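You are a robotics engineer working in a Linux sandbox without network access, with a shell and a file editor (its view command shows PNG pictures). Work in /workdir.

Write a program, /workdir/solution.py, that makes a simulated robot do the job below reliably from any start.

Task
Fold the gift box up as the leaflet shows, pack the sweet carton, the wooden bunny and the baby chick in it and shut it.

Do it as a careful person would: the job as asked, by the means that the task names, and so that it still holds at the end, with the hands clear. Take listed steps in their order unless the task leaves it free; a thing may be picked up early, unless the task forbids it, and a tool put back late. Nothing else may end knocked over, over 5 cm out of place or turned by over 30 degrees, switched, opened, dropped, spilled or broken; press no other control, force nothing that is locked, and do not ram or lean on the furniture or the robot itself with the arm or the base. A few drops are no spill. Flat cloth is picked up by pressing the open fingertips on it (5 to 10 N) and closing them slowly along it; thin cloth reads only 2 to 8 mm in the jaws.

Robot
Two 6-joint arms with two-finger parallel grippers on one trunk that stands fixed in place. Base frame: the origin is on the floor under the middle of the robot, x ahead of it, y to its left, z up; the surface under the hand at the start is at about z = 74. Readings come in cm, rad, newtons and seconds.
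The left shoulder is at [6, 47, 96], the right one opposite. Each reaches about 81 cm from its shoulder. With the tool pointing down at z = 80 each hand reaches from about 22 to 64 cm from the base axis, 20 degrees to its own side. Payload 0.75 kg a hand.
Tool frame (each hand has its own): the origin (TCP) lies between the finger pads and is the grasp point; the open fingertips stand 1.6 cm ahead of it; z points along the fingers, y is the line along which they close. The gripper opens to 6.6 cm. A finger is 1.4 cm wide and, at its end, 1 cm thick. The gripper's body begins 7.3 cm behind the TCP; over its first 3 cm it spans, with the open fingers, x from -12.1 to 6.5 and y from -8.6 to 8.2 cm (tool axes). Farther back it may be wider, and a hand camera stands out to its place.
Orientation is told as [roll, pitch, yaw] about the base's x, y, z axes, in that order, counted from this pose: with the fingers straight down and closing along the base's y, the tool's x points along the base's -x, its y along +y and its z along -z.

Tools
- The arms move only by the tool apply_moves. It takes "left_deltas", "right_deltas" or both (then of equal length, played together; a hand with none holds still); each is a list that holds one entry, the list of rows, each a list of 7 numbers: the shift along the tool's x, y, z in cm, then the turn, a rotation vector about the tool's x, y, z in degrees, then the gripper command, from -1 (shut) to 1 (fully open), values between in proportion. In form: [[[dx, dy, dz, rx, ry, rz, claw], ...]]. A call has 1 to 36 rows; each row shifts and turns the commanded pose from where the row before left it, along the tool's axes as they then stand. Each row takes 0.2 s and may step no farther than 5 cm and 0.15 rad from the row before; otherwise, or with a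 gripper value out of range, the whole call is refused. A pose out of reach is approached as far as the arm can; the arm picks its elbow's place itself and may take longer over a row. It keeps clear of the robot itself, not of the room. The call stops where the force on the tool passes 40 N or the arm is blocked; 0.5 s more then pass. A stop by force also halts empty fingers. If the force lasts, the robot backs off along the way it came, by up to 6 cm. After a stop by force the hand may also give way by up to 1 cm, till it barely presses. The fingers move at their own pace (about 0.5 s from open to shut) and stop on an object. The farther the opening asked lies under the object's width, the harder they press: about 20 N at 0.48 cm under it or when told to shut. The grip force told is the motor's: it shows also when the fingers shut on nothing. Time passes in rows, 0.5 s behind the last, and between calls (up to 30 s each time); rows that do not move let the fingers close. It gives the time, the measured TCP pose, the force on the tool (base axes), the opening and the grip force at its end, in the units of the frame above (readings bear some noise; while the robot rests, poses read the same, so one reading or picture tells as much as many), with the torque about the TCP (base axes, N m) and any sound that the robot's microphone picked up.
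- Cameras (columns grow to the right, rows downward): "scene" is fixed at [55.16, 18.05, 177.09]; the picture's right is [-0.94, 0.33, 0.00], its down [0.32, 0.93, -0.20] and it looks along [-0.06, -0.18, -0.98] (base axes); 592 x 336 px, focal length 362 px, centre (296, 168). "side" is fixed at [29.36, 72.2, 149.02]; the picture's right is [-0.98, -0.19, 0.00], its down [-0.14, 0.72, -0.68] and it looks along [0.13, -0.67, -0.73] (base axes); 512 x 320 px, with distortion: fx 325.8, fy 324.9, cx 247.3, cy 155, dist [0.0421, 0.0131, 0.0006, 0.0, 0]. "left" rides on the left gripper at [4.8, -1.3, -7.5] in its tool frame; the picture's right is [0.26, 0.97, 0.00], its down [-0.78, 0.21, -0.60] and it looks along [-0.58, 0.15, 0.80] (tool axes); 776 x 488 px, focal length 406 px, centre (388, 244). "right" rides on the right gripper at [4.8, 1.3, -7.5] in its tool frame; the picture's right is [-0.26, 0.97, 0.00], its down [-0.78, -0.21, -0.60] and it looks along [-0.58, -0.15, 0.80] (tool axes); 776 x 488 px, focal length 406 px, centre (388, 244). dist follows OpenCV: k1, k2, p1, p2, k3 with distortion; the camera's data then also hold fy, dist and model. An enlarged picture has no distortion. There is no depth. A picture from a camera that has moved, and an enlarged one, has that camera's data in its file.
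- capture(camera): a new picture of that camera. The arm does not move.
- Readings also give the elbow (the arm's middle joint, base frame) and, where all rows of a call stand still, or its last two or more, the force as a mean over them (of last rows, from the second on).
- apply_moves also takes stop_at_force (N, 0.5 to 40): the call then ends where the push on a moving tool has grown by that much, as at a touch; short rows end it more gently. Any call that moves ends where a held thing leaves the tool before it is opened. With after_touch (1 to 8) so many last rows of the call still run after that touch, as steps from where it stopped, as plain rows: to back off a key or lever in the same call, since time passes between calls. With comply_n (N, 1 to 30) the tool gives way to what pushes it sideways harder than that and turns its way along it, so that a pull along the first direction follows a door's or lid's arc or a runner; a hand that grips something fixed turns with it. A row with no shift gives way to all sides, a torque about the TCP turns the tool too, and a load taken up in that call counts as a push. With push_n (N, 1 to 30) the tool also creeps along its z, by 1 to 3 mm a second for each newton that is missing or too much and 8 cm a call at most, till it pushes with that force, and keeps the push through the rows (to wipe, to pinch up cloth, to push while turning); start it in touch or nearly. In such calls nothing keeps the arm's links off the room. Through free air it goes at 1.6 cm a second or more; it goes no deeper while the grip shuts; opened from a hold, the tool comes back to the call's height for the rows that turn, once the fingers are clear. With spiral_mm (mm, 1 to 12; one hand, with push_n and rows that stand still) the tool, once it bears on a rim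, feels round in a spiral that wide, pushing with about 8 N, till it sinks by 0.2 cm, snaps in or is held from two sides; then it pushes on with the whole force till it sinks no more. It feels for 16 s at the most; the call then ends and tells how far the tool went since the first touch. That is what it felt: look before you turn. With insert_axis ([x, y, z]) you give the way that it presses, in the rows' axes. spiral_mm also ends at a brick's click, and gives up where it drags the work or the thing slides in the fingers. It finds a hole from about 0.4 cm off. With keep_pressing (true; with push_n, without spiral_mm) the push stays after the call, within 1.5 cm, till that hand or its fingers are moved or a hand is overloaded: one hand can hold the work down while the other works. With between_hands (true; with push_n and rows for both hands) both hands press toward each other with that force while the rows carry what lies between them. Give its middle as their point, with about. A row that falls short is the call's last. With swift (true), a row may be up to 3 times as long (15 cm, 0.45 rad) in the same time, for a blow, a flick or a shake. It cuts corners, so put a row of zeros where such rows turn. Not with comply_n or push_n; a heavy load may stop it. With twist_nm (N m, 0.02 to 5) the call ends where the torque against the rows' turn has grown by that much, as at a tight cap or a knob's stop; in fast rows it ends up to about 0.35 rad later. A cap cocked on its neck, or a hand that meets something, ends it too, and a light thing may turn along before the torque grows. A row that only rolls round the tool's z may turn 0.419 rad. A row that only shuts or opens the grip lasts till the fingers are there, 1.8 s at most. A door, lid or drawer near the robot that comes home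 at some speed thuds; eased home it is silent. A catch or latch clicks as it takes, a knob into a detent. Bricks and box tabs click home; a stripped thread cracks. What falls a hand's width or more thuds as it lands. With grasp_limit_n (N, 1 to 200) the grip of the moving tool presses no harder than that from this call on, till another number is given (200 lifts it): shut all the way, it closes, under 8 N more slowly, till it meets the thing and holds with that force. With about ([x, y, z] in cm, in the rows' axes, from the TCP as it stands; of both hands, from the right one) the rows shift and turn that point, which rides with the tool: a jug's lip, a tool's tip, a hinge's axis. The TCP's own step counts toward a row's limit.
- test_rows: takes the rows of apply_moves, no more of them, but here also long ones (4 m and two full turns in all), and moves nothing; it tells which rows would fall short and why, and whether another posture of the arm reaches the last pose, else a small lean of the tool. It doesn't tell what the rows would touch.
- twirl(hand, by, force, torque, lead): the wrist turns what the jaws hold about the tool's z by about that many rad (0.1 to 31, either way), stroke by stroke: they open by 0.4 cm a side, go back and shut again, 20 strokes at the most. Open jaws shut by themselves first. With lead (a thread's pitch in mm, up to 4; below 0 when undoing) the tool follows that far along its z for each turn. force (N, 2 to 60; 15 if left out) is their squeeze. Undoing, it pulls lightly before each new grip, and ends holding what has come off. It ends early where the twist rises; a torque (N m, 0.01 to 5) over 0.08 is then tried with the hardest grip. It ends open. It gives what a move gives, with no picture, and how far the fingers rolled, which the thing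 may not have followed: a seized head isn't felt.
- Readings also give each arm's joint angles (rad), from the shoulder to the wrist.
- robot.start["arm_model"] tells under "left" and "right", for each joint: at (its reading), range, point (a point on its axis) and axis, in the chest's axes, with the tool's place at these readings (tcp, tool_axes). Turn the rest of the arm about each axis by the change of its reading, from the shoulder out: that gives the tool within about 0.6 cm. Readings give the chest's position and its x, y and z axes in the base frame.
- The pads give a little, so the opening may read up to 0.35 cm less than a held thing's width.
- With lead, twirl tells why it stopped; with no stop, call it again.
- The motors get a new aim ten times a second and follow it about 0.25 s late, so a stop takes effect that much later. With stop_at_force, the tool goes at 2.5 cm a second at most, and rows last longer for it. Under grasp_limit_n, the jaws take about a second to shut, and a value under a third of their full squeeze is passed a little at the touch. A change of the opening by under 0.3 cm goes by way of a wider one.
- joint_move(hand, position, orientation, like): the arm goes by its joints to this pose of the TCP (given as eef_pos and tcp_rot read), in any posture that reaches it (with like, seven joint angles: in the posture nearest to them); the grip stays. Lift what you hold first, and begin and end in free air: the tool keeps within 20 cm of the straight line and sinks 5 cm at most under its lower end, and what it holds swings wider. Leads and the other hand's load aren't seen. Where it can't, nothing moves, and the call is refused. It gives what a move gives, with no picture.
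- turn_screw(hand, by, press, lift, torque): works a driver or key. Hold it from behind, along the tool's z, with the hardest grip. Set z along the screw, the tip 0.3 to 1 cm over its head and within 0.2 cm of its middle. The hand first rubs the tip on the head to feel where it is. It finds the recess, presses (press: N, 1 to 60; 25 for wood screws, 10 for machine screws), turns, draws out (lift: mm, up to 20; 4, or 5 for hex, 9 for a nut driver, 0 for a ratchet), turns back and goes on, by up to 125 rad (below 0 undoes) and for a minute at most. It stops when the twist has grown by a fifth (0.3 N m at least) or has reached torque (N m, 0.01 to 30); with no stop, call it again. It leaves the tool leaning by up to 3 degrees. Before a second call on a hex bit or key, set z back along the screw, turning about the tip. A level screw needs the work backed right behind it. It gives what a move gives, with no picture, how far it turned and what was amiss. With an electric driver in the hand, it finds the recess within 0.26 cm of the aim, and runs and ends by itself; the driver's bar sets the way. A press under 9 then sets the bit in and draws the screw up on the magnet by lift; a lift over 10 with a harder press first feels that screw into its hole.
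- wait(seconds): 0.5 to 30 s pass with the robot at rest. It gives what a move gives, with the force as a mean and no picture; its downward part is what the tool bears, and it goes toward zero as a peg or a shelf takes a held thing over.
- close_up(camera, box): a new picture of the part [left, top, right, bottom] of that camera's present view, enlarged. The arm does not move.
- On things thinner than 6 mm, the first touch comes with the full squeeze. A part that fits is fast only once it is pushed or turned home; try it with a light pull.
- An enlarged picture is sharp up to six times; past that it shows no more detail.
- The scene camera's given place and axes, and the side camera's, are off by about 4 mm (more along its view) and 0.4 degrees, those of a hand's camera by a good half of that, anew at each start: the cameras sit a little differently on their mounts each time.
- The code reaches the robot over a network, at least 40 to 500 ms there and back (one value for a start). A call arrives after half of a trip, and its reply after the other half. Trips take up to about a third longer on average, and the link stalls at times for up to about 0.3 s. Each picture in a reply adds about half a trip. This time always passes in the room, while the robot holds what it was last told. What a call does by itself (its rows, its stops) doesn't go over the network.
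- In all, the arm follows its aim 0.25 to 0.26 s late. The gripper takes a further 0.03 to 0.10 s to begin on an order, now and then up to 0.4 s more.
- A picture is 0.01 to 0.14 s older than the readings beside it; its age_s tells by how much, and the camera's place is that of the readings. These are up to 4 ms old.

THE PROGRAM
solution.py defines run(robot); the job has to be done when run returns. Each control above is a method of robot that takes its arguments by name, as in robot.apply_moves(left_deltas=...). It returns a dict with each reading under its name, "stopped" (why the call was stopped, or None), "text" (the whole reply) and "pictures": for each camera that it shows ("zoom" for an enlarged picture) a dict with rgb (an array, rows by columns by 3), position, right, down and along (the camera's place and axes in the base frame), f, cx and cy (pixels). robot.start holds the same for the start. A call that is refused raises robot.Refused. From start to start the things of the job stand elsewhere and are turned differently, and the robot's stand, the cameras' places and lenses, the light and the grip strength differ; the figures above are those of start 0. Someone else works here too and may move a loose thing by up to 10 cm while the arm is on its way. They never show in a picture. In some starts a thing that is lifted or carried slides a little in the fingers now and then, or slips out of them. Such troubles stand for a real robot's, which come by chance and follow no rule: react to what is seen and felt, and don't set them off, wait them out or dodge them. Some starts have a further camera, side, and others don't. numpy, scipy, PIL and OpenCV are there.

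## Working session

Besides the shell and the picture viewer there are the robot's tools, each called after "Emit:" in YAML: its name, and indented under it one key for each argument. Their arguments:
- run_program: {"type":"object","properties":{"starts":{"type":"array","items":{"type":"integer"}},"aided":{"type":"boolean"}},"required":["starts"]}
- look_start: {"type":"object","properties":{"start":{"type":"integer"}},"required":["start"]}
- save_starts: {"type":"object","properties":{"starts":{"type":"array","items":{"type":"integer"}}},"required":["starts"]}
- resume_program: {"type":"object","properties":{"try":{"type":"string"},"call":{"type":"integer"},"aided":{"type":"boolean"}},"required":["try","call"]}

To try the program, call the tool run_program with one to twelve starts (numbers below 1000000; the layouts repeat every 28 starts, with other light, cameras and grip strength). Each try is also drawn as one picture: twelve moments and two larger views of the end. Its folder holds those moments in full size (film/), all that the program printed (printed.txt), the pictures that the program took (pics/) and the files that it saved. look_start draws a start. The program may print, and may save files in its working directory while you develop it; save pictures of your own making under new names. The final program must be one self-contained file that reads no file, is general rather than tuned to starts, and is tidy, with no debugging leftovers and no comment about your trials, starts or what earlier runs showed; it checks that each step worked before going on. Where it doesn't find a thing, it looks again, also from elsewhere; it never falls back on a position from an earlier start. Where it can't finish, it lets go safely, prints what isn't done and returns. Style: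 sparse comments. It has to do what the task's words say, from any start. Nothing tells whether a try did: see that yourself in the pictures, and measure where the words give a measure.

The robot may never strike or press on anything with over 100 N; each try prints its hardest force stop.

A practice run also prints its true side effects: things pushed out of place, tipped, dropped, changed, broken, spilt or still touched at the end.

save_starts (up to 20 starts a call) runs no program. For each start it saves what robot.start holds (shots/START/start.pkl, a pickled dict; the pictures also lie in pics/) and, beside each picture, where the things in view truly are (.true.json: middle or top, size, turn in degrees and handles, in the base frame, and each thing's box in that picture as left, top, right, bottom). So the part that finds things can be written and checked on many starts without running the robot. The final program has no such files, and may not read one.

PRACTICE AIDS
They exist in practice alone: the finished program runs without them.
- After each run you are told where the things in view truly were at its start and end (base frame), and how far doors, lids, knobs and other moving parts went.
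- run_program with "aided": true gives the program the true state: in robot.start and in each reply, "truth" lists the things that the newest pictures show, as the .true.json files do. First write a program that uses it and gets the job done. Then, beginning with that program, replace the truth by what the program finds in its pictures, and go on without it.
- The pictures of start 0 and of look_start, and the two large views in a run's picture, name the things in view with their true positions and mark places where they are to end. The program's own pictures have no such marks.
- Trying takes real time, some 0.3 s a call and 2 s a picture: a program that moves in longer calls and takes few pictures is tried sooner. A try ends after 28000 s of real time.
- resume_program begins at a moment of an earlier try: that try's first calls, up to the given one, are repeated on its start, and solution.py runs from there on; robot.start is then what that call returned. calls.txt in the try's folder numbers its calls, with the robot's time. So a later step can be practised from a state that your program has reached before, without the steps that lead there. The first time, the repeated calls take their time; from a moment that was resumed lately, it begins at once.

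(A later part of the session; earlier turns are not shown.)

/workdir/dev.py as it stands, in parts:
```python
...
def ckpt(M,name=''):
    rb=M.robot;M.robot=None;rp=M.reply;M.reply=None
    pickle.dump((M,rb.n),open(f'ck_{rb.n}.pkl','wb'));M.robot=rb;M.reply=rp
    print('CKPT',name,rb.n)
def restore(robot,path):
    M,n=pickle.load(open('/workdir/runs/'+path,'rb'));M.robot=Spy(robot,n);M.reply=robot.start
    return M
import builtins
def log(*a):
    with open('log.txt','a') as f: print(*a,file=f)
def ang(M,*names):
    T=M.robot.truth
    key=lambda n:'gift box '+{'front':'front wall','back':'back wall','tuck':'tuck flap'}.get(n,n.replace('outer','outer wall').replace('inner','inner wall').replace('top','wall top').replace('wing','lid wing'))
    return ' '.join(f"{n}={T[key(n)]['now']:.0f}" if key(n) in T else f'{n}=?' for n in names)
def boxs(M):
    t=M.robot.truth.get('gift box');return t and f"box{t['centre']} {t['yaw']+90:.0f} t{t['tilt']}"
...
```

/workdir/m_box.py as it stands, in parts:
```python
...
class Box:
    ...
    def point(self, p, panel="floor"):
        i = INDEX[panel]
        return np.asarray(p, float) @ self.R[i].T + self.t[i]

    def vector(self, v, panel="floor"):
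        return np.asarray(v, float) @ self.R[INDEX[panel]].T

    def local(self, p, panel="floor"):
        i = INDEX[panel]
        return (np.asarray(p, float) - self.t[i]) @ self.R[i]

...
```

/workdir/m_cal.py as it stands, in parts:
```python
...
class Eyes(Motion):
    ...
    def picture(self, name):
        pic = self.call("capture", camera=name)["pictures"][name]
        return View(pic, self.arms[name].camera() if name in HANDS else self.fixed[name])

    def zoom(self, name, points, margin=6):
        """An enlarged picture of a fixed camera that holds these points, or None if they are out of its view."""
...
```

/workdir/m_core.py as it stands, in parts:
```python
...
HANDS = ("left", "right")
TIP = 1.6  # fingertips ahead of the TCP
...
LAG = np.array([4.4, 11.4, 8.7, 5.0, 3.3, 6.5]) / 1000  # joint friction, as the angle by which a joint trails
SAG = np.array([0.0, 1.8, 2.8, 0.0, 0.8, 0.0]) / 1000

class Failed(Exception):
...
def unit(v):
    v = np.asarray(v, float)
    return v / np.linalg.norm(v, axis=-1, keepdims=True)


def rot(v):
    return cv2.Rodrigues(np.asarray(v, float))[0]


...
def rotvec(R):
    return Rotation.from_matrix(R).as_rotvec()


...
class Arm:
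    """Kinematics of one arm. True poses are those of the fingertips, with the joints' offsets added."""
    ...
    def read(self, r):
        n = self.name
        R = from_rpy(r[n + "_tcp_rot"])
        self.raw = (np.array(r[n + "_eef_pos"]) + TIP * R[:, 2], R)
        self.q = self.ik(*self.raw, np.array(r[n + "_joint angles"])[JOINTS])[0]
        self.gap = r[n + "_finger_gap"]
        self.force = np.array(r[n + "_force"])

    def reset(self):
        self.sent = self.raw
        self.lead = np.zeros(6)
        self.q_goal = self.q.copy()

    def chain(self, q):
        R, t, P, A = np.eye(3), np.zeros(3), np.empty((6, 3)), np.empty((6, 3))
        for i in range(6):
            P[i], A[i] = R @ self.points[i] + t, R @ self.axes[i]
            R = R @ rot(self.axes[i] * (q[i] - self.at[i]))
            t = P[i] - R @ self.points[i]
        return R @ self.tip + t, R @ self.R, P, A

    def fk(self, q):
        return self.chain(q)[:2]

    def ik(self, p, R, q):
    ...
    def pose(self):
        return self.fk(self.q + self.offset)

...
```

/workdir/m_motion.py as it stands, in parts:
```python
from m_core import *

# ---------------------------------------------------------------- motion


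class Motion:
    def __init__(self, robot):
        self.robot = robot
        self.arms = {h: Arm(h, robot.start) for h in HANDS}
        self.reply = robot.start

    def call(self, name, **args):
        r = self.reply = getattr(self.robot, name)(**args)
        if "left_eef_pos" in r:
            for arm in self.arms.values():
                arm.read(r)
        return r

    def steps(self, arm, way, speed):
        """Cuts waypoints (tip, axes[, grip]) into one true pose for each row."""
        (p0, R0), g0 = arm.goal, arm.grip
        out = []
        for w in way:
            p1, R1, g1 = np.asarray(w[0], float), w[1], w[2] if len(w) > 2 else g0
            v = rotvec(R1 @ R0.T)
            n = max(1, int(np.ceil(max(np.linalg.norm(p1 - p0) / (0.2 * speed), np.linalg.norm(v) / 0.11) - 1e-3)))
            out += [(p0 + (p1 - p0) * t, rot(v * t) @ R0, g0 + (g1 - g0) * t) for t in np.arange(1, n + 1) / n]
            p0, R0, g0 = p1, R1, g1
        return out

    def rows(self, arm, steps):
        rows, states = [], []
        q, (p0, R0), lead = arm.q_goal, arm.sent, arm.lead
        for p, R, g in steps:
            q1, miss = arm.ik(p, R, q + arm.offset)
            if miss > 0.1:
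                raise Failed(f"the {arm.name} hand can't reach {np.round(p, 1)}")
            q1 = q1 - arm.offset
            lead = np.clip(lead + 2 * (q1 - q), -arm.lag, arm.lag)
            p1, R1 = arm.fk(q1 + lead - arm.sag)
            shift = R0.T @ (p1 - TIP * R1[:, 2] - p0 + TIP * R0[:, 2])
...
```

View /workdir/v/a.png

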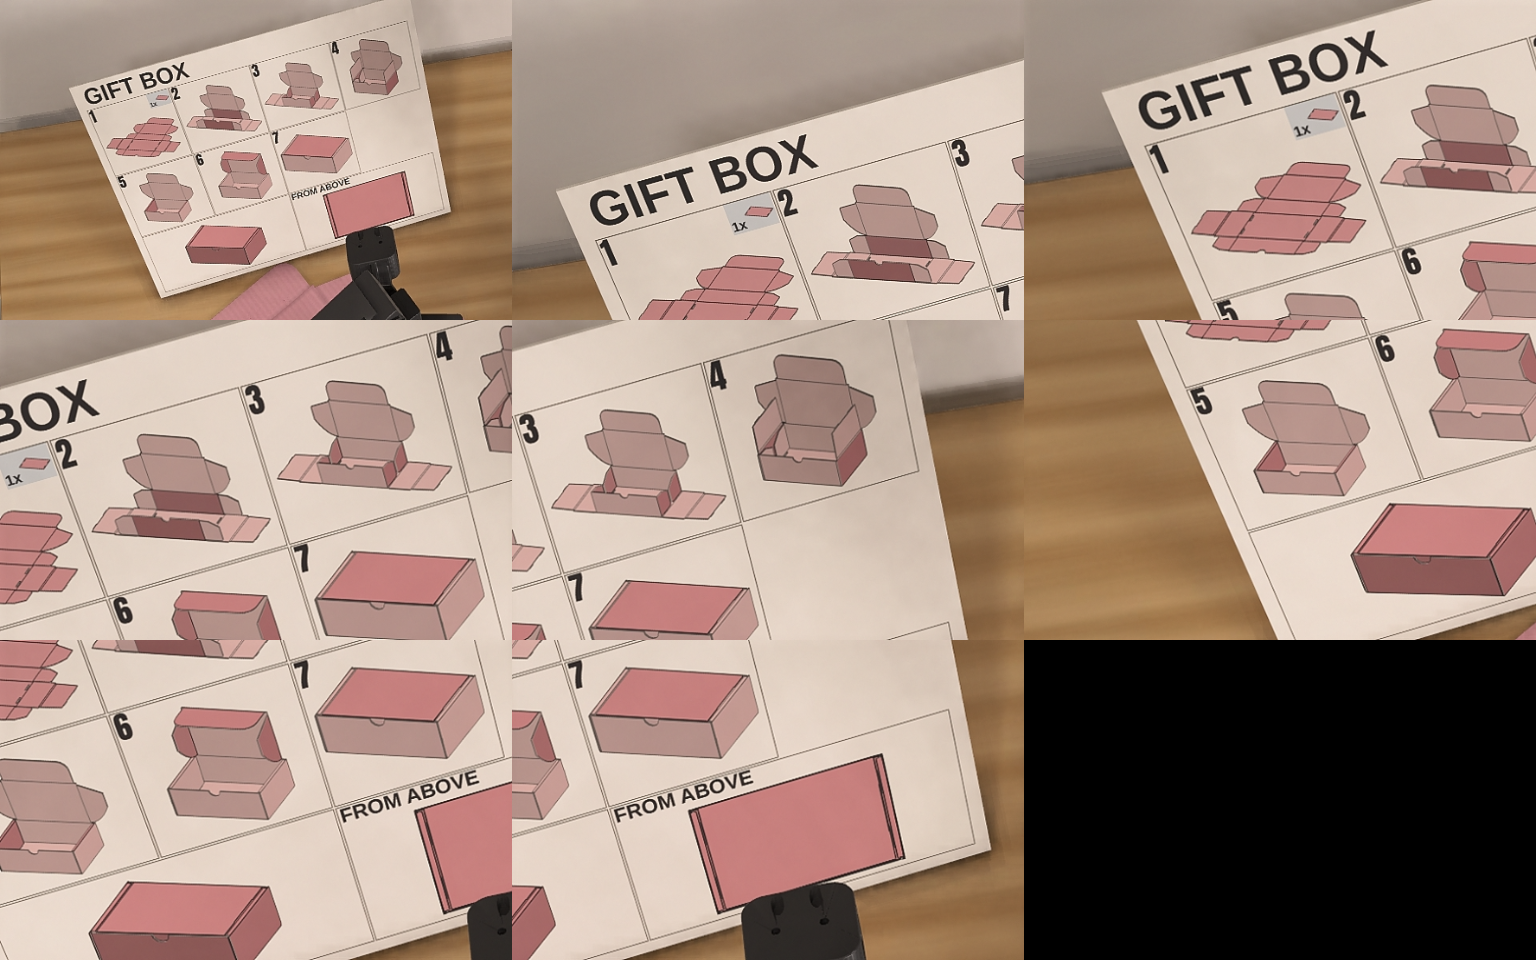

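```bash
cd /workdir && python cal4.py 2>&1 | cut -c1-330; grep -v '\[.*\] True' runs/009_start5/log.txt | head -50
```

```text
left [(array([3. , 3.9]), np.float64(0.42)), (array([ 3.5, -9. ]), np.float64(0.94)), (array([ 8.9, -3.4]), np.float64(0.8)), (array([-1.7,  2.6]), np.float64(-0.01)), (array([11. ,  2.8]), np.float64(0.78)), (array([89.7,  5.4]), np.float64(0.18))]
 707 102 off [-1.59 -0.38  0.04  4.49  0.16 -2.69] m [-0.24  0.21  0.49]
g 610 102 off [-1.61 -0.48  0.49  4.53  0.18 -2.68] m [-0.25  0.21  0.5 ] ('g', array([ 0.05, -0.7 ,  0.27, -0.16, -1.22]))
b 637 102 off [-1.61 -0.43  0.17  4.53  0.11 -2.69] m [-0.23  0.21  0.47] ('b', array([ 0.11, -0.17, -0.4 ]))
s 614 102 off [-1.59 -0.47  0.02  4.51  0.22 -2.76] m [-0.25  0.22  0.55] ('s', array([ 0.04,  0.19,  0.14, -0.35, -0.01, -0.15]))
l 574 102 off [-1.63 -0.5   0.01  4.5   0.27 -2.67] m [-0.23  0.18  0.19] ('l', array([-1.49, -0.41, -0.9 ]))
t 345 102 off [-1.62 -0.35 -0.18  4.25  0.24 -2.88] m [-0.24  0.16  0.51] ('t', array([-0.43,  0.76]))
gb 605 102 off [-1.61 -0.46  0.47  4.53  0.16 -2.67] m [-0.24  0.21  0.5 ] ('g', array([ 0.04, -0.64,  0.33, -0.07,  0.14])) ('b', array([-0.09, -0.07, -0.33]))
gl 478 102 off [-1.64 -1.23  0.67  4.51  0.3  -2.62] m [-0.24  0.19  0.18] ('g', array([ 0.6 , -0.72,  0.18, -0.02,  0.02])) ('l', array([-1.6 , -0.04, -1.16]))
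gt 309 102 off [-1.64 -0.03 -0.12  4.28  0.13 -2.86] m [-0.24  0.16  0.49] ('g', array([-0.01,  0.19,  0.36,  0.01, -1.52])) ('t', array([-0.91,  0.28]))
gbslt 208 102 off [-1.66 -0.5   0.05  4.3   0.26 -2.9 ] m [-0.22  0.14  0.24] ('g', array([ 0.19, -0.31, -0.35, -0.15,  0.09])) ('b', array([-0.09,  0.13,  0.12])) ('s', array([ 0.01, -0.1 , -0.16, -0.62, -0.16, -0.12])) ('l', array([-1.32, -0.66, -1.13])) ('t', array([-0.6 ,  0.48]))
right [(array([ 1.8, -0.3]), np.float64(0.21)), (array([ 3.1, -5.5]), np.float64(0.96)), (array([ 5.1, -2.4]), np.float64(0.49)), (array([ 65.7, -20.2]), np.float64(0.25)), (array([6.7, 6.9]), np.float64(0.75)), (array([-53.1,  13. ]), np.float64(-0.06))]
 585 102 off [ 0.94  0.44 -0.2  -2.53 -0.54 -2.02] m [-0.02  0.17  0.23]
g 461 102 off [ 0.96  0.77 -0.1  -2.58 -0.73 -1.96] m [-0.01  0.16  0.18] ('g', array([-0.44,  0.19, -0.15,  0.  , -4.26]))
b 475 102 off [ 0.95  0.27  0.19 -2.57 -0.77 -2.01] m [-0.01  0.16  0.19] ('b', array([-0.07, -0.1 , -0.85]))
s 436 102 off [ 0.96  0.45 -0.05 -2.56 -0.76 -2.13] m [-0.03  0.16  0.24] ('s', array([-0.04, -0.52, -0.29, -0.09, -0.42, -0.33]))
l 544 102 off [ 0.95  0.11  0.05 -2.56 -0.48 -2.  ] m [-0.02  0.16  0.16] ('l', array([-0.17,  0.28, -0.99]))
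t 474 102 off [ 0.95  0.53 -0.28 -2.29 -0.57 -1.72] m [-0.    0.13  0.18] ('t', array([-0.41, -0.59]))
gb 432 102 off [ 0.96  0.76 -0.17 -2.6  -0.75 -1.97] m [-0.01  0.17  0.16] ('g', array([-0.45,  0.42, -0.32,  0.08, -0.46])) ('b', array([ 0.12, -0.23, -0.75]))
gl 459 102 off [ 0.95  0.86 -0.13 -2.58 -0.76 -1.94] m [-0.01  0.17  0.17] ('g', array([-0.43,  0.1 , -0.15,  0.05, -4.53])) ('l', array([-0.29, -0.04,  0.41]))
gt 364 102 off [ 0.96  0.91 -0.14 -2.33 -0.78 -1.68] m [0.01 0.12 0.14] ('g', array([-0.24,  0.2 ,  0.01,  0.1 , -4.11])) ('t', array([-0.02, -0.81]))
gbslt 251 102 off [ 0.91  0.7   0.56 -2.29 -1.   -1.82] m [-0.01  0.1   0.24] ('g', array([-0.33, -0.3 , -0.35, -0.07, -0.15])) ('b', array([ 0.05, -0.12, -0.49])) ('s', array([ 0.27, -0.3 , -0.92, -0.46, -0.8 , -0.29])) ('l', array([-0.12,  0.87,  0.1 ])) ('t', array([ 0.1 , -1.04]))
left [ -4. -29.  23.  21.] False [-0.05 -0.27  0.11]
left 0.9 [0.03 5.8  0.99] [ 1.4 -0.3  0.9] [  5.44 -10.06  -8.52  -0.34   1.82   8.82]
left 0.6 [0.02 5.82 0.7 ] [ 0.4 -0.1  0.8] [  5.64 -10.75  -7.61  -1.21   1.6   10.07]
left 0.3 [0.02 5.86 0.47] [-0.7 -0.8  1.5] [  4.28 -12.26  -8.25   1.25   6.19   6.84]
left 0 [0.01 5.87 0.31] [-1.9  1.8  7.7] [  4.49 -16.16  -6.94   0.5    9.09   7.94]
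left -0.3 [0.03 5.84 0.3 ] [-3.2  3.2 12. ] [  4.37 -23.29  -6.05   0.67  13.87   7.97]
left 0.9 [-2.02 16.89  0.98] [ 0.5 -0.6  1.2] [  3.63 -10.88  -8.16  14.62   7.17  -8.61]
left 0.6 [-2.   16.92  0.62] [-0.2  0.   1.7] [ 3.   -9.25 -7.93 13.51  5.31 -7.91]
left 0.3 [-2.05 16.97  0.35] [-0.6 -0.3  1.6] [  2.64 -10.49  -7.22  14.99   8.39  -8.28]
left 0 [-2.02 16.93  0.25] [-1.4  2.1  7.9] [  2.92 -15.4   -8.94  14.81  15.23  -7.79]
left -0.3 [-2.   16.94  0.23] [-3.9  4.4 15.7] [  3.39 -24.26  -6.98  11.73  20.88  -7.69]
left 0.9 [0.   4.69 1.09] [-1.7  2.   2.8] [  0.93 -11.66  -1.51 -44.69  -7.08  56.78]
left 0.6 [0.07 4.5  0.95] [-1.5  1.7  2.1] [  1.97 -12.65   3.76   8.19  -0.41   5.45]
left 0.3 [0.03 4.49 0.65] [-2.6  1.5  1.9] [  1.63 -12.65   4.56   0.99   1.48  10.41]
left 0 [0.1  4.37 0.63] [-1.9  3.   6.8] [  1.57 -18.61   3.46  -8.83   2.45  18.34]
left -0.3 [0.18 4.22 0.65] [-4.3  4.7 11.6] [  2.39 -25.36   3.08  -8.48   3.14  19.77]
left 0.9 [2.08 4.55 1.18] [-2.   1.8  2.2] [ 7.87 -9.31  3.45  7.2   9.64  1.9 ]
left 0.6 [2.1  4.54 0.87] [-3.   0.5  1.8] [ 7.75 -8.89  2.4   5.42 10.01  2.89]
left 0.3 [2.23 4.45 0.75] [-3.3  1.9  6. ] [  7.26 -11.44   0.46   7.27  10.75   3.58]
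left 0 [2.28 4.38 0.71] [-4.4  3.8  9.7] [  7.01 -17.53   2.    10.69  12.12   0.9 ]
left -0.3 [2.41 4.26 0.67] [-4.6  4.7 12. ] [  6.84 -21.88  -1.35   5.02  13.9    9.02]
right 0.9 [-0.17 -4.03  0.75] [0.4 0.5 1.7] [ 0.87 -7.67 -4.91 -4.63  5.99 -1.53]
right 0.6 [-0.2  -4.07  0.54] [-1.3 -1.7  4.6] [ 1.64 -9.77 -4.19 -6.89  9.44  0.34]
right 0.3 [-0.19 -4.06  0.52] [-3.9 -6.8  7.3] [  1.22 -14.31  -4.99  -5.67  14.92  -0.7 ]
right 0 [-0.13 -3.95  0.53] [-5.  -7.4 10.2] [  0.93 -18.26  -7.42  -4.7   17.71  -1.58]
right -0.3 [-0.06 -3.84  0.51] [-5.1 -8.3 13.1] [  1.06 -20.55 -11.97  -4.92  22.25  -1.38]
right 0.9 [ -1.77 -17.18   0.87] [-0.6 -0.1  1.3] [  1.08  -6.41 -11.18  -3.26  10.2   -1.24]
right 0.6 [ -1.79 -17.17   0.58] [0.2 0.1 1.8] [  1.41  -7.01 -10.47  -3.07  10.08  -1.2 ]
right 0.3 [ -1.79 -17.19   0.37] [-0.3 -0.2  3. ] [ 1.15 -9.17 -9.6  -2.93 11.38 -1.69]
right 0 [ -1.78 -17.18   0.36] [-2.3 -1.5  7.3] [  1.11 -15.03 -10.06  -2.94  17.88  -1.72]
right -0.3 [ -1.77 -17.16   0.35] [-3.8 -4.7 13.4] [  1.15 -21.76  -8.54  -2.7   21.49  -1.91]
right 0.9 [ 0.12 -5.23  0.79] [-2.3 -2.7  2. ] [ -4.89  -9.58   7.07 -58.99   4.53  58.13]
right 0.6 [ 0.22 -4.96  0.78] [-1.4 -4.4  4.4] [ -4.61 -10.51   1.37 -55.2    8.29  50.57]
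right 0.3 [ 0.28 -4.71  0.81] [-3.7 -4.3  7.3] [ -4.95 -13.23  -2.06 -42.87  12.89  41.5 ]
right 0 [ 0.38 -4.57  0.79] [-2.6 -4.   8.1] [ -3.24 -17.31  -1.31 -41.36   5.3   40.52]
right -0.3 [ 0.44 -4.49  0.76] [-4.  -4.5 11.1] [ -3.73 -22.05  -1.68 -42.84   6.86  40.43]
right 0.9 [ 2.15 -4.95  0.96] [-2.5 -2.   1.9] [  3.29  -7.75   4.41 -13.     7.57   8.41]
right 0.6 [ 2.24 -4.85  0.87] [-3.3 -3.7  4. ] [  3.18  -9.5    0.86 -14.93   8.89  10.79]
right 0.3 [ 2.33 -4.75  0.84] [-3.3 -4.2  6.9] [  2.96 -13.29  -0.28 -12.55   9.15  11.42]
right 0 [ 2.39 -4.67  0.84] [-4.1 -4.4  7.5] [  2.36 -18.67   1.18  -6.83   9.2    6.26]
right -0.3 [ 2.48 -4.55  0.78] [-5.  -5.5 10.2] [  2.14 -21.12  -1.52  -4.72  10.05   4.99]
```

```bash
cd /workdir && python - <<'E'
import re
s=open('m_core.py').read()
s=s.replace("SAG = np.array","GIVE = np.array([8.0, 3.5, 5.0, 40.0, 10.0, 40.0]) / 1000  # rad for each N m\nSAG = np.array")
s=s.replace("""        self.q_goal = self.q.copy()

""","""        self.q_goal = self.q.copy()
        self.push = np.zeros(3)

    def give(self, q, force):
        p, _, P, A = self.chain(q)
        return GIVE * (np.cross(A, p - P) @ force) / 100

""")
open('m_core.py','w').write(s)
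open('m_motion.py','w').write('''from m_core import *

# ---------------------------------------------------------------- motion


def way(p=None, R=None, grip=None, push=(0, 0, 0)):
    """A waypoint: the fingertips' place, the tool's axes, the grip, and the force that the tool is to exert."""
    return p, R, grip, np.asarray(push, float)


class Motion:
    def __init__(self, robot):
        self.robot = robot
        self.arms = {h: Arm(h, robot.start) for h in HANDS}
        self.reply = robot.start

    def call(self, name, **args):
        r = self.reply = getattr(self.robot, name)(**args)
        if "left_eef_pos" in r:
            for arm in self.arms.values():
                arm.read(r)
        return r

    def steps(self, arm, points, speed):
        """Cuts waypoints into one for each row."""
        a = (*arm.goal, arm.grip, arm.push)
        out = []
        for w in points:
            b = [old if new is None else new for old, new in zip(a, way(*w))]
            v = rotvec(b[1] @ a[1].T)
            n = max(1, int(np.ceil(max(np.linalg.norm(b[0] - a[0]) / (0.2 * speed), np.linalg.norm(v) / 0.11) - 1e-3)))
            out += [(a[0] + (b[0] - a[0]) * t, rot(v * t) @ a[1], a[2] + (b[2] - a[2]) * t, a[3] + (b[3] - a[3]) * t)
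                    for t in np.arange(1, n + 1) / n]
            a = b
        return out

    def rows(self, arm, steps):
        rows, states = [], []
        q, (p0, R0), lead = arm.q_goal, arm.sent, arm.lead
        for p, R, grip, push in steps:
            q1, miss = arm.ik(p, R, q + arm.offset)
            if miss > 0.1:
                raise Failed(f"the {arm.name} hand can't reach {np.round(p, 1)}")
            q1 = q1 - arm.offset
            lead = np.clip(lead + 2 * (q1 - q), -arm.lag, arm.lag)
            p1, R1 = arm.fk(q1 + lead - arm.sag + arm.give(q1, push))
            shift = R0.T @ (p1 - TIP * R1[:, 2] - p0 + TIP * R0[:, 2])
            rows.append([*map(float, shift), *map(float, np.degrees(rotvec(R0.T @ R1))), float(np.clip(grip, -1, 1))])
            q, p0, R0 = q1, p1, R1
            states.append((q, lead, (p1, R1), grip, push))
        return rows, states

    def move(self, speed=18, **args):
        """Plays the waypoints given under left and right. Gives why it stopped, or None."""
        plans = {h: self.steps(self.arms[h], args.pop(h), speed) for h in HANDS if h in args}
        n = max(map(len, plans.values()))
        plans = {h: self.rows(self.arms[h], s + s[-1:] * (n - len(s))) for h, s in plans.items()}
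        for i in range(0, n, 36):
            r = self.call("apply_moves", **{h + "_deltas": [rows[i:i + 36]] for h, (rows, _) in plans.items()}, **args)
            for h, (_, states) in plans.items():
                arm = self.arms[h]
                arm.q_goal, arm.lead, arm.sent, arm.grip, arm.push = states[min(i + 36, n) - 1]
            if r["stopped"]:
                for arm in self.arms.values():
                    arm.reset()
                return r["stopped"]
        return None
''')
s=open('dev.py').read()
s=s.replace("M.reply=robot.start\n    return M","M.reply=robot.start\n    for a in M.arms.values():\n        if not hasattr(a,'push'): a.push=np.zeros(3)\n    return M")
s+='''
def upright(R,h):
    """the one of the two half turns about z that is nearer to the arm's natural roll"""
    nat=np.array([-.64,.77 if h=='left' else -.77,0])
    return R if R[:,0]@nat-R[2,0]*0>0 else R@np.diag([-1,-1,1])
class Ex:
    def __init__(s,M): s.M=M
    def P(s,x,y,z): return s.M.box.point([x,y,z-.1])
    def A(s,al,x):
        from m_core import unit
        z=unit(s.M.box.vector(al));x=s.M.box.vector(x);x=unit(x-z*(z@x));return np.column_stack([x,np.cross(z,x),z])
    def st(s,tag,*n,h='lr'):
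        M=s.M;o=[]
        for k,a in M.arms.items():
            if k[0] in h:o+=[k[0].upper(),M.box.local(a.pose[0])+[0,0,.1],a.force.round(0)]
        log(M.robot.n,tag,*o,ang(M,*n),boxs(M),(M.reply.get('stopped') or '')[:90])
'''
open('dev.py','w').write(s)
E
cat > solution.py <<'E'
import sys; sys.path.insert(0,'/workdir')
from m_cal import *
from dev import *
@wrap
def run(robot,H):
    M=H['M']=restore(robot,'007_start5/ck_28.pkl');L,R=M.arms['left'],M.arms['right'];B=M.box
    e=Ex(M);P,A,st=e.P,e.A,e.st
    M.picture('scene')
    RH=A([0.15,-.25,-.95],[-.64,.77,0])
    R0=A([0,0,-1],[0,-1,0])
    M.move(left=[(P(0,3,12),RH,-1)],right=[(P(0,-23,12),R0,-1)])
    M.move(left=[(P(0,3,1.5),RH)],right=[(P(0,-23,3),R0)],speed=10)
    M.move(left=[(P(0,3,.4),RH),way(push=-12*Z)],speed=3)
    E='right inner','right top','right outer'
    st('hold',*E);ckpt(M)
    for lean,x,g in((0,[0,-1,0],-1),(12,[0,-1,0],-1),(-15,[0,-1,0],-1),(0,[-1,0,0],-1),(-25,[-1,0,0],1)):
        l=np.radians(lean);Rr=A([0,-np.sin(l),-np.cos(l)],x)
        o=np.zeros(3) if g<0 else 3.3*Rr[:,1]*np.sign(Rr[2,1])
        log('TRY',lean,x,g)
        M.move(right=[(P(0,-23.5,3)+o,Rr,g),(P(0,-23.5,1.2)+o,Rr,g)],speed=10)
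        M.move(right=[(P(0,-23.5,.2)+o,Rr),way(push=-5*Z)],speed=3);st('down',*E,h='r')
        for y in(-22.6,-22.1,-21.6,-21.1):
            M.move(right=[way(P(0,y,.2)+o,push=-3*Z)],speed=2);st('in',*E,h='r')
        for z in(.8,1.8):
            M.move(right=[way(P(0,-21.1,z)+o)],speed=2);st('up',*E,h='r')
        M.zoom('scene',B.point([[-6,-24,0],[6,-9,5]]))
        M.move(right=[way(P(0,-23.5,2)+o)],speed=5);st('off',*E)
E
```

```text
(no output)
```

Emit:
resume_program:
  try: "007_start5"
  call: 28
  aided: true

```text
start 5: the program ran to its end; ended at 124 s after 54 calls; force stops 2, the hardest at 41 N; side effects: gift box is still touched; picture: runs/010_start5/film.png
truly, at the start (base frame, cm): gift box middle [34.9, 8.1, 74.1], turned -87.0 degrees; sweet carton middle [54.2, -16.2, 75.5], turned -12.0 degrees; gift box inside top [35.3, 8.1, 74.2], turned -87.0 degrees; wooden bunny middle [52.9, -24.3, 75.3], turned -102.0 degrees; baby chick middle [50.8, -32.0, 76.1], turned -12.0 degrees; gift box right inner wall middle [35.8, -10.4, 74.1], turned to 0.0 degrees (shut 90.0, open 0.0); gift box right wall top middle [35.6, -7.2, 74.1], turned to 0.0 degrees (shut 90.0, open 0.0); gift box right outer wall middle [35.5, -4.0, 74.1], turned to -0.0 degrees (shut 90.0, open 0.0); gift tray middle [52.5, -24.0, 74.5], turned -12.0 degrees; gift box right back ear middle [43.6, -2.7, 74.1], turned to 0.0 degrees (shut 90.0, open 0.0); gift box right front ear middle [27.2, -3.5, 74.1], turned to -0.0 degrees (shut 90.0, open 0.0); gift box front wall middle [26.6, 7.7, 74.1], turned to 0.0 degrees (shut 90.0, open 0.0); gift box right lid wing middle [52.1, -1.6, 74.1], turned to 0.0 degrees (shut 90.0, open 0.0); gift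 box left front ear middle [26.2, 18.9, 74.1], turned to -0.0 degrees (shut 90.0, open 0.0); gift box left outer wall middle [34.3, 20.2, 74.1], turned to -0.0 degrees (shut 90.0, open 0.0); gift box back wall middle [43.2, 8.5, 74.1], turned to -0.0 degrees (shut 90.0, open 0.0)
truly, at the end (base frame, cm): gift box middle [34.9, 8.1, 74.1], turned -87.0 degrees; sweet carton middle [54.2, -16.2, 75.5], turned -12.0 degrees; wooden bunny middle [52.9, -24.3, 75.3], turned -102.0 degrees; baby chick middle [50.8, -32.0, 76.1], turned -12.0 degrees; gift box right inner wall middle [35.8, -10.4, 74.1], turned to 0.4 degrees (shut 90.0, open 0.0); gift box right wall top middle [35.7, -7.2, 74.1], turned to 0.2 degrees (shut 90.0, open 0.0); gift box front wall middle [26.6, 7.7, 74.1], turned to 0.0 degrees (shut 90.0, open 0.0); gift box left outer wall middle [34.3, 20.2, 74.1], turned to 0.0 degrees (shut 90.0, open 0.0); gift box back wall middle [43.3, 8.5, 74.1], turned to 0.0 degrees (shut 90.0, open 0.0); gift box right outer wall middle [35.5, -4.0, 74.1], turned to 0.0 degrees (shut 90.0, open 0.0); gift box left front ear middle [26.2, 18.9, 74.1], turned to 0.0 degrees (shut 90.0, open 0.0); gift box left back ear middle [42.5, 19.7, 74.1], turned to 0.0 degrees (shut 90.0, open 0.0); gift box left wall top middle [34.1, 23.4, 74.1], turned to -0.0 degrees (shut 90.0, open 0.0); gift box right back ear middle [43.6, -2.7, 74.1], turned to 0.0 degrees (shut 90.0, open 0.0); gift box right front ear middle [27.3, -3.5, 74.1], turned to 0.0 degrees (shut 90.0, open 0.0); gift box left inner wall middle [34.0, 26.6, 74.1], turned to -0.0 degrees (shut 90.0, open 0.0)
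truly, parts that move: gift box right inner wall turns from 90 (shut) to 0 (open) degrees: 0 at the start, 0 to 6.8 on the way, 0.4 at the end; gift box right wall top turns from 90 (shut) to 0 (open) degrees: 0 at the start, 0 to 6.6 on the way, 0.2 at the end; gift box right outer wall turns from 90 (shut) to 0 (open) degrees: -0 at the start, -0 to 1 on the way, 0 at the end; gift box right back ear turns from 90 (shut) to 0 (open) degrees: 0 at the start, 0 to 0 on the way, 0 at the end; gift box right front ear turns from 90 (shut) to 0 (open) degrees: -0 at the start, -0 to -0 on the way, 0 at the end; gift box front wall turns from 90 (shut) to 0 (open) degrees: 0 at the start, 0 to 0 on the way, 0 at the end; gift box right lid wing turns from 90 (shut) to 0 (open) degrees: 0 at the start, 0 to 0 on the way, 0 at the end; gift box left front ear turns from 90 (shut) to 0 (open) degrees: -0 at the start, -0 to -0 on the way, 0 at the end
CKPT  32
CKPT end 82
```

```bash
cd /workdir && cat runs/010*/log.txt | sed 's/right //g'
```

```text
32 hold L [-0.21  3.01  0.37] [ 0. -0. 15.] R [ -0.13 -22.89   2.88] [-0. -0.  1.] inner=-0 top=-0 outer=0 box[34.9, 8.1, 74.1] 3 t0 
TRY 0 [0, -1, 0] -1
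34 down R [ -0.15 -23.52   0.1 ] [-0.  0. 10.] inner=-0 top=-0 outer=0 box[34.9, 8.1, 74.1] 3 t0 
35 in R [  0.13 -23.13   0.11] [-3. -7.  6.] inner=-0 top=-0 outer=0 box[34.9, 8.1, 74.1] 3 t0 
36 in R [  0.27 -22.79   0.11] [-4. -8.  8.] inner=-0 top=-0 outer=0 box[34.9, 8.1, 74.1] 3 t0 
37 in R [  0.27 -22.08   0.14] [-2. -6.  5.] inner=-0 top=-0 outer=0 box[34.9, 8.1, 74.1] 3 t0 
38 in R [  0.3  -22.05   0.15] [ -5. -11.   9.] inner=-0 top=-0 outer=0 box[34.9, 8.1, 74.1] 3 t0 
39 up R [  0.31 -22.07   0.36] [ 0. -6. -3.] inner=0 top=0 outer=1 box[34.9, 8.1, 74.1] 3 t0 
40 up R [  0.05 -20.87   1.78] [ 0.  0. -2.] inner=1 top=1 outer=0 box[34.9, 8.1, 74.1] 3 t0 
42 off L [-0.21  3.03  0.37] [ 1.  2. 15.] R [  0.03 -23.41   1.93] [ 3.  3. -2.] inner=1 top=1 outer=0 box[34.9, 8.1, 74.1] 3 t0 
TRY 12 [0, -1, 0] -1
44 down R [  0.2  -23.35   0.28] [-3. -3.  7.] inner=1 top=1 outer=0 box[34.9, 8.1, 74.1] 3 t0 
45 in R [  0.2  -23.34   0.3 ] [ -6. -10.  11.] inner=1 top=1 outer=0 box[34.9, 8.1, 74.1] 3 t0 
46 in R [  0.28 -23.07   0.29] [ -6. -11.  12.] inner=1 top=1 outer=0 box[34.9, 8.1, 74.1] 3 t0 
47 in R [  0.4  -22.74   0.3 ] [ -6. -12.  14.] inner=1 top=1 outer=0 box[34.9, 8.1, 74.1] 3 t0 
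48 in R [  0.52 -22.31   0.3 ] [ -5. -12.  12.] inner=1 top=1 outer=0 box[34.9, 8.1, 74.1] 3 t0 
49 up R [  0.55 -22.13   0.41] [ 0. -4. -2.] inner=1 top=1 outer=0 box[34.9, 8.1, 74.1] 3 t0 
50 up R [  0.53 -21.96   1.55] [ 1. -4. -1.] inner=7 top=7 outer=-0 box[34.9, 8.1, 74.1] 3 t0 
52 off L [-0.21  3.03  0.37] [ 0.  2. 15.] R [  0.15 -23.53   1.85] [ 3.  4. -2.] inner=0 top=0 outer=0 box[34.9, 8.1, 74.1] 3 t0 
TRY -15 [0, -1, 0] -1
54 down R [  0.02 -23.53   0.22] [-3. -1.  8.] inner=0 top=0 outer=0 box[34.9, 8.1, 74.1] 3 t0 
55 in R [  0.13 -23.39   0.22] [ -8. -12.  13.] inner=0 top=0 outer=0 box[34.9, 8.1, 74.1] 3 t0 
56 in R [  0.32 -23.12   0.24] [ -6. -12.  13.] inner=0 top=0 outer=0 box[34.9, 8.1, 74.1] 3 t0 
57 in R [  0.54 -22.78   0.23] [ -7. -13.  14.] inner=0 top=0 outer=0 box[34.9, 8.1, 74.1] 3 t0 
58 in R [  0.73 -22.46   0.24] [ -4. -13.  14.] inner=0 top=0 outer=0 box[34.9, 8.1, 74.1] 3 t0 
59 up R [  0.16 -21.02   0.74] [ 0.  0. -2.] inner=0 top=-0 outer=0 box[34.9, 8.1, 74.1] 3 t0 
60 up R [  0.22 -20.98   1.79] [ 0. -1. -2.] inner=0 top=-0 outer=0 box[34.9, 8.1, 74.1] 3 t0 
62 off L [-0.21  3.03  0.37] [-0.  0. 14.] R [  0.09 -23.34   1.95] [ 3.  3. -3.] inner=0 top=-0 outer=0 box[34.9, 8.1, 74.1] 3 t0 
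TRY 0 [-1, 0, 0] -1
64 down R [  0.23 -23.4    0.11] [-2. -2.  4.] inner=0 top=-0 outer=0 box[34.9, 8.1, 74.1] 3 t0 
65 in R [  0.24 -23.39   0.12] [-6. -9.  7.] inner=0 top=-0 outer=0 box[34.9, 8.1, 74.1] 3 t0 
66 in R [  0.28 -23.33   0.14] [ -7. -13.  11.] inner=0 top=-0 outer=0 box[34.9, 8.1, 74.1] 3 t0 
67 in R [  0.48 -22.88   0.12] [ -6. -12.  10.] inner=0 top=-0 outer=0 box[34.9, 8.1, 74.1] 3 t0 
68 in R [  0.68 -22.25   0.16] [ -4. -11.   8.] inner=0 top=-0 outer=0 box[34.9, 8.1, 74.1] 3 t0 
69 up R [  0.7  -22.25   0.3 ] [-1. -5. -3.] inner=0 top=-0 outer=1 box[34.9, 8.1, 74.1] 3 t0 
70 up R [  0.73 -22.11   1.45] [-1. -5. -2.] inner=5 top=5 outer=1 box[34.9, 8.1, 74.1] 3 t0 
72 off L [-0.22  3.03  0.37] [-1.  2. 16.] R [  0.23 -23.52   1.87] [ 3.  3. -2.] inner=0 top=0 outer=-0 box[34.9, 8.1, 74.1] 3 t0 
TRY -25 [-1, 0, 0] 1
74 down R [ -0.05 -20.44   1.87] [-4. -2. 14.] inner=0 top=0 outer=0 box[34.9, 8.1, 74.1] 3 t0 
75 in R [  0.   -20.36   1.81] [-12. -17.  23.] inner=0 top=0 outer=0 box[34.9, 8.1, 74.1] 3 t0 
76 in R [  0.09 -20.32   1.81] [-15. -21.  25.] inner=0 top=0 outer=0 box[34.9, 8.1, 74.1] 3 t0 
77 in R [  0.11 -20.34   1.82] [ 0. -1.  5.] inner=0 top=0 outer=0 box[34.9, 8.1, 74.1] 3 t0 stopped in row 2 (hand): the force on the tool passed its limit at 40 N (the reading
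78 in R [  0.29 -20.3    1.76] [ 0. -2.  6.] inner=0 top=0 outer=0 box[34.9, 8.1, 74.1] 3 t0 stopped in row 6 (hand): the force on the tool passed its limit at 41 N (the reading
79 up R [  0.21 -18.12   2.17] [-2. -2.  0.] inner=0 top=0 outer=0 box[34.9, 8.1, 74.1] 3 t0 
80 up R [  0.24 -18.03   3.16] [ 1.  0. -2.] inner=0 top=0 outer=0 box[34.9, 8.1, 74.1] 3 t0 
82 off L [-0.23  3.01  0.41] [-1. -0.  0.] R [  0.05 -20.43   3.18] [ 3.  3. -3.] inner=0 top=0 outer=0 box[34.9, 8.1, 74.1] 3 t0 
```

```bash
cd /workdir && cat > solution.py <<'E'
import sys; sys.path.insert(0,'/workdir')
from m_cal import *
from dev import *
@wrap
def run(robot,H):
    M=H['M']=restore(robot,'010_start5/ck_32.pkl');L,R=M.arms['left'],M.arms['right'];B=M.box
    e=Ex(M);P,A,st=e.P,e.A,e.st
    M.picture('scene')
    E='right inner','right top','right outer'
    l=np.radians(8);Rr=A([0,-np.sin(l),-np.cos(l)],[0,-1,0])
    M.move(right=[(P(0,-22.6,1.2),Rr)],speed=10)
    M.move(right=[(P(0,-22.6,.25),Rr)],speed=3);st('down',*E,h='r')
    M.move(right=[way(P(0,-22.0,.22),push=B.vector([0,3,0]))],speed=3);st('in',*E,h='r')
    for t in range(8,73,8):
        c,s=np.cos(np.radians(t)),np.sin(np.radians(t))
        M.move(right=[way(P(0,-15.3-6.1*c-.65,.15+6.1*s),push=B.vector([0,3*c,-3*s]))],speed=3);st(f'arc{t}',*E,h='r')
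    M.move(right=[way(P(0,-23.5,5))],speed=5);st('off',*E)
    M.call('wait',seconds=5);st('wait',*E,h='r');ckpt(M)
    for t in (90,110,130,150):
        pts=[way(P(0,-23,3))]+[way(P(0,-15.3-4.5*np.cos(a)-.7*np.sin(a),4.5*np.sin(a)+.15)) for a in np.radians(np.arange(50,t+1,10))]
        M.move(right=pts,speed=6);st(f'push{t}',*E,h='r')
        M.move(right=[way(P(0,-15,8)),way(P(0,-23.5,8))],speed=10);st('off',*E,h='r')
    M.call('wait',seconds=10);st('wait',*E,h='r')
E
```

```text
(no output)
```

Emit:
resume_program:
  try: "010_start5"
  call: 32
  aided: true

```text
start 5: the program ran to its end; ended at 121 s after 24 calls; force stops 0; side effects: gift box is still touched; picture: runs/011_start5/film.png
truly, at the start (base frame, cm): gift box middle [34.9, 8.1, 74.1], turned -87.0 degrees; sweet carton middle [54.2, -16.2, 75.5], turned -12.0 degrees; gift box inside top [35.3, 8.1, 74.2], turned -87.0 degrees; wooden bunny middle [52.9, -24.3, 75.3], turned -102.0 degrees; baby chick middle [50.8, -32.0, 76.1], turned -12.0 degrees; gift box right inner wall middle [35.8, -10.4, 74.1], turned to 0.0 degrees (shut 90.0, open 0.0); gift box right wall top middle [35.6, -7.2, 74.1], turned to 0.0 degrees (shut 90.0, open 0.0); gift box right outer wall middle [35.5, -4.0, 74.1], turned to -0.0 degrees (shut 90.0, open 0.0); gift tray middle [52.5, -24.0, 74.5], turned -12.0 degrees; gift box right back ear middle [43.6, -2.7, 74.1], turned to 0.0 degrees (shut 90.0, open 0.0); gift box right front ear middle [27.2, -3.5, 74.1], turned to -0.0 degrees (shut 90.0, open 0.0); gift box front wall middle [26.6, 7.7, 74.1], turned to 0.0 degrees (shut 90.0, open 0.0); gift box right lid wing middle [52.1, -1.6, 74.1], turned to 0.0 degrees (shut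 90.0, open 0.0); gift box left front ear middle [26.2, 18.9, 74.1], turned to -0.0 degrees (shut 90.0, open 0.0); gift box left outer wall middle [34.3, 20.2, 74.1], turned to -0.0 degrees (shut 90.0, open 0.0); gift box back wall middle [43.2, 8.5, 74.1], turned to -0.0 degrees (shut 90.0, open 0.0)
truly, at the end (base frame, cm): gift box middle [35.4, 8.7, 74.1], turned -88.0 degrees; sweet carton middle [54.2, -16.2, 75.5], turned -12.0 degrees; wooden bunny middle [52.9, -24.3, 75.3], turned -102.0 degrees; baby chick middle [50.8, -32.0, 76.1], turned -12.0 degrees; gift box front wall middle [27.1, 8.4, 74.1], turned to 0.3 degrees (shut 90.0, open 0.0); gift box left outer wall middle [34.9, 20.8, 74.1], turned to 0.1 degrees (shut 90.0, open 0.0); gift box back wall middle [43.7, 9.1, 74.1], turned to 0.0 degrees (shut 90.0, open 0.0); gift box right inner wall middle [36.2, -9.8, 74.1], turned to -0.0 degrees (shut 90.0, open 0.0); gift box left front ear middle [26.7, 19.5, 74.1], turned to 0.0 degrees (shut 90.0, open 0.0); gift box left back ear middle [43.1, 20.2, 74.1], turned to 0.0 degrees (shut 90.0, open 0.0); gift box left wall top middle [34.7, 24.0, 74.1], turned to -0.0 degrees (shut 90.0, open 0.0); gift box right wall top middle [36.0, -6.6, 74.1], turned to -0.0 degrees (shut 90.0, open 0.0); gift box right outer wall middle [35.9, -3.4, 74.1], turned to 0.0 degrees (shut 90.0, open 0.0); gift box left inner wall middle [34.6, 27.2, 74.1], turned to -0.0 degrees (shut 90.0, open 0.0); gift box right front ear middle [27.7, -2.8, 74.1], turned to 0.0 degrees (shut 90.0, open 0.0); gift box right back ear middle [44.0, -2.1, 74.1], turned to 0.0 degrees (shut 90.0, open 0.0)
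truly, parts that move: gift box right inner wall turns from 90 (shut) to 0 (open) degrees: 0 at the start, 0 to 0 on the way, -0 at the end; gift box right wall top turns from 90 (shut) to 0 (open) degrees: 0 at the start, 0 to 0 on the way, -0 at the end; gift box right outer wall turns from 90 (shut) to 0 (open) degrees: -0 at the start, -0 to -0 on the way, 0 at the end; gift box right back ear turns from 90 (shut) to 0 (open) degrees: 0 at the start, 0 to 0 on the way, 0 at the end; gift box right front ear turns from 90 (shut) to 0 (open) degrees: -0 at the start, -0 to -0 on the way, 0 at the end; gift box front wall turns from 90 (shut) to 0 (open) degrees: 0 at the start, 0 to 0.3 on the way, 0.3 at the end; gift box right lid wing turns from 90 (shut) to 0 (open) degrees: 0 at the start, 0 to 0 on the way, 0 at the end; gift box left front ear turns from 90 (shut) to 0 (open) degrees: -0 at the start, -0 to -0 on the way, 0 at the end
CKPT  47
CKPT end 56
```

```bash
cd /workdir && cat runs/011*/log.txt | sed 's/right //g'
```

```text
35 down R [  0.32 -22.3    0.39] [-2. -2.  1.] inner=-0 top=-0 outer=0 box[34.9, 8.1, 74.1] 3 t0 
36 in R [  0.2  -22.07   0.32] [-2. -9.  1.] inner=-0 top=-0 outer=0 box[34.9, 8.1, 74.1] 3 t0 
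37 arc8 R [ -0.12 -21.31   1.08] [ 1.  1. -3.] inner=-0 top=-0 outer=0 box[34.9, 8.1, 74.1] 3 t0 
38 arc16 R [ -0.16 -21.09   1.79] [ 1. -1. -3.] inner=-0 top=-0 outer=0 box[34.9, 8.1, 74.1] 3 t0 
39 arc24 R [ -0.18 -20.92   2.53] [ 0.  0. -2.] inner=-0 top=-0 outer=0 box[34.9, 8.1, 74.1] 3 t0 
40 arc32 R [ -0.18 -20.58   3.28] [ 0. -0. -2.] inner=-0 top=-0 outer=0 box[34.9, 8.1, 74.1] 3 t0 
41 arc40 R [ -0.17 -20.21   3.85] [ 0.  0. -2.] inner=-0 top=-0 outer=0 box[34.9, 8.1, 74.1] 3 t0 
42 arc48 R [ -0.21 -19.53   4.68] [ 0. -2. -2.] inner=-0 top=-0 outer=0 box[34.9, 8.1, 74.1] 3 t0 
43 arc56 R [ -0.17 -18.93   5.35] [-3. -3.  0.] inner=-0 top=-0 outer=0 box[34.9, 8.1, 74.1] 3 t0 
44 arc64 R [ -0.18 -18.44   5.42] [-2. -4.  0.] inner=-0 top=-0 outer=0 box[34.9, 8.1, 74.1] 3 t0 
45 arc72 R [ -0.16 -17.61   5.69] [-2. -4. -0.] inner=-0 top=-0 outer=0 box[34.9, 8.1, 74.1] 3 t0 
46 off L [-0.26  2.9   0.34] [ 1. -0. 13.] R [  0.05 -23.47   4.88] [ 3.  4. -0.] inner=-0 top=-0 outer=0 box[34.9, 8.1, 74.1] 3 t0 
47 wait R [  0.08 -23.59   4.91] [ 2.  2. -2.] inner=-0 top=-0 outer=0 box[34.9, 8.1, 74.1] 3 t0 
48 push90 R [  0.09 -15.95   4.59] [-3. -5.  1.] inner=-0 top=-0 outer=0 box[34.9, 8.1, 74.1] 3 t0 
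49 off R [  0.19 -23.45   7.97] [ 3.  3. -2.] inner=-0 top=-0 outer=0 box[34.9, 8.1, 74.1] 3 t0 
50 push110 R [  0.6  -15.34   4.38] [ -6. -16.   4.] inner=0 top=-0 outer=0 box[35.0, 8.3, 74.1] 3 t0 
51 off R [  0.2  -23.46   7.83] [ 3.  4. -0.] inner=0 top=-0 outer=0 box[35.0, 8.3, 74.1] 3 t0 
52 push130 R [  0.4  -13.93   3.38] [ -7. -16.   2.] inner=0 top=-0 outer=0 box[35.3, 8.6, 74.1] 2 t0 
53 off R [  0.15 -23.49   7.89] [ 3.  4. -1.] inner=-0 top=-0 outer=0 box[35.3, 8.6, 74.1] 2 t0 
54 push150 R [ -0.15 -12.21   1.89] [ -7. -12.  -1.] inner=-0 top=-0 outer=0 box[35.4, 8.7, 74.1] 2 t0 
55 off R [  0.14 -23.57   7.86] [ 3.  3. -2.] inner=-0 top=-0 outer=0 box[35.4, 8.7, 74.1] 2 t0 
56 wait R [  0.11 -23.63   7.91] [ 0.  2. -2.] inner=-0 top=-0 outer=0 box[35.4, 8.7, 74.1] 2 t0 
```

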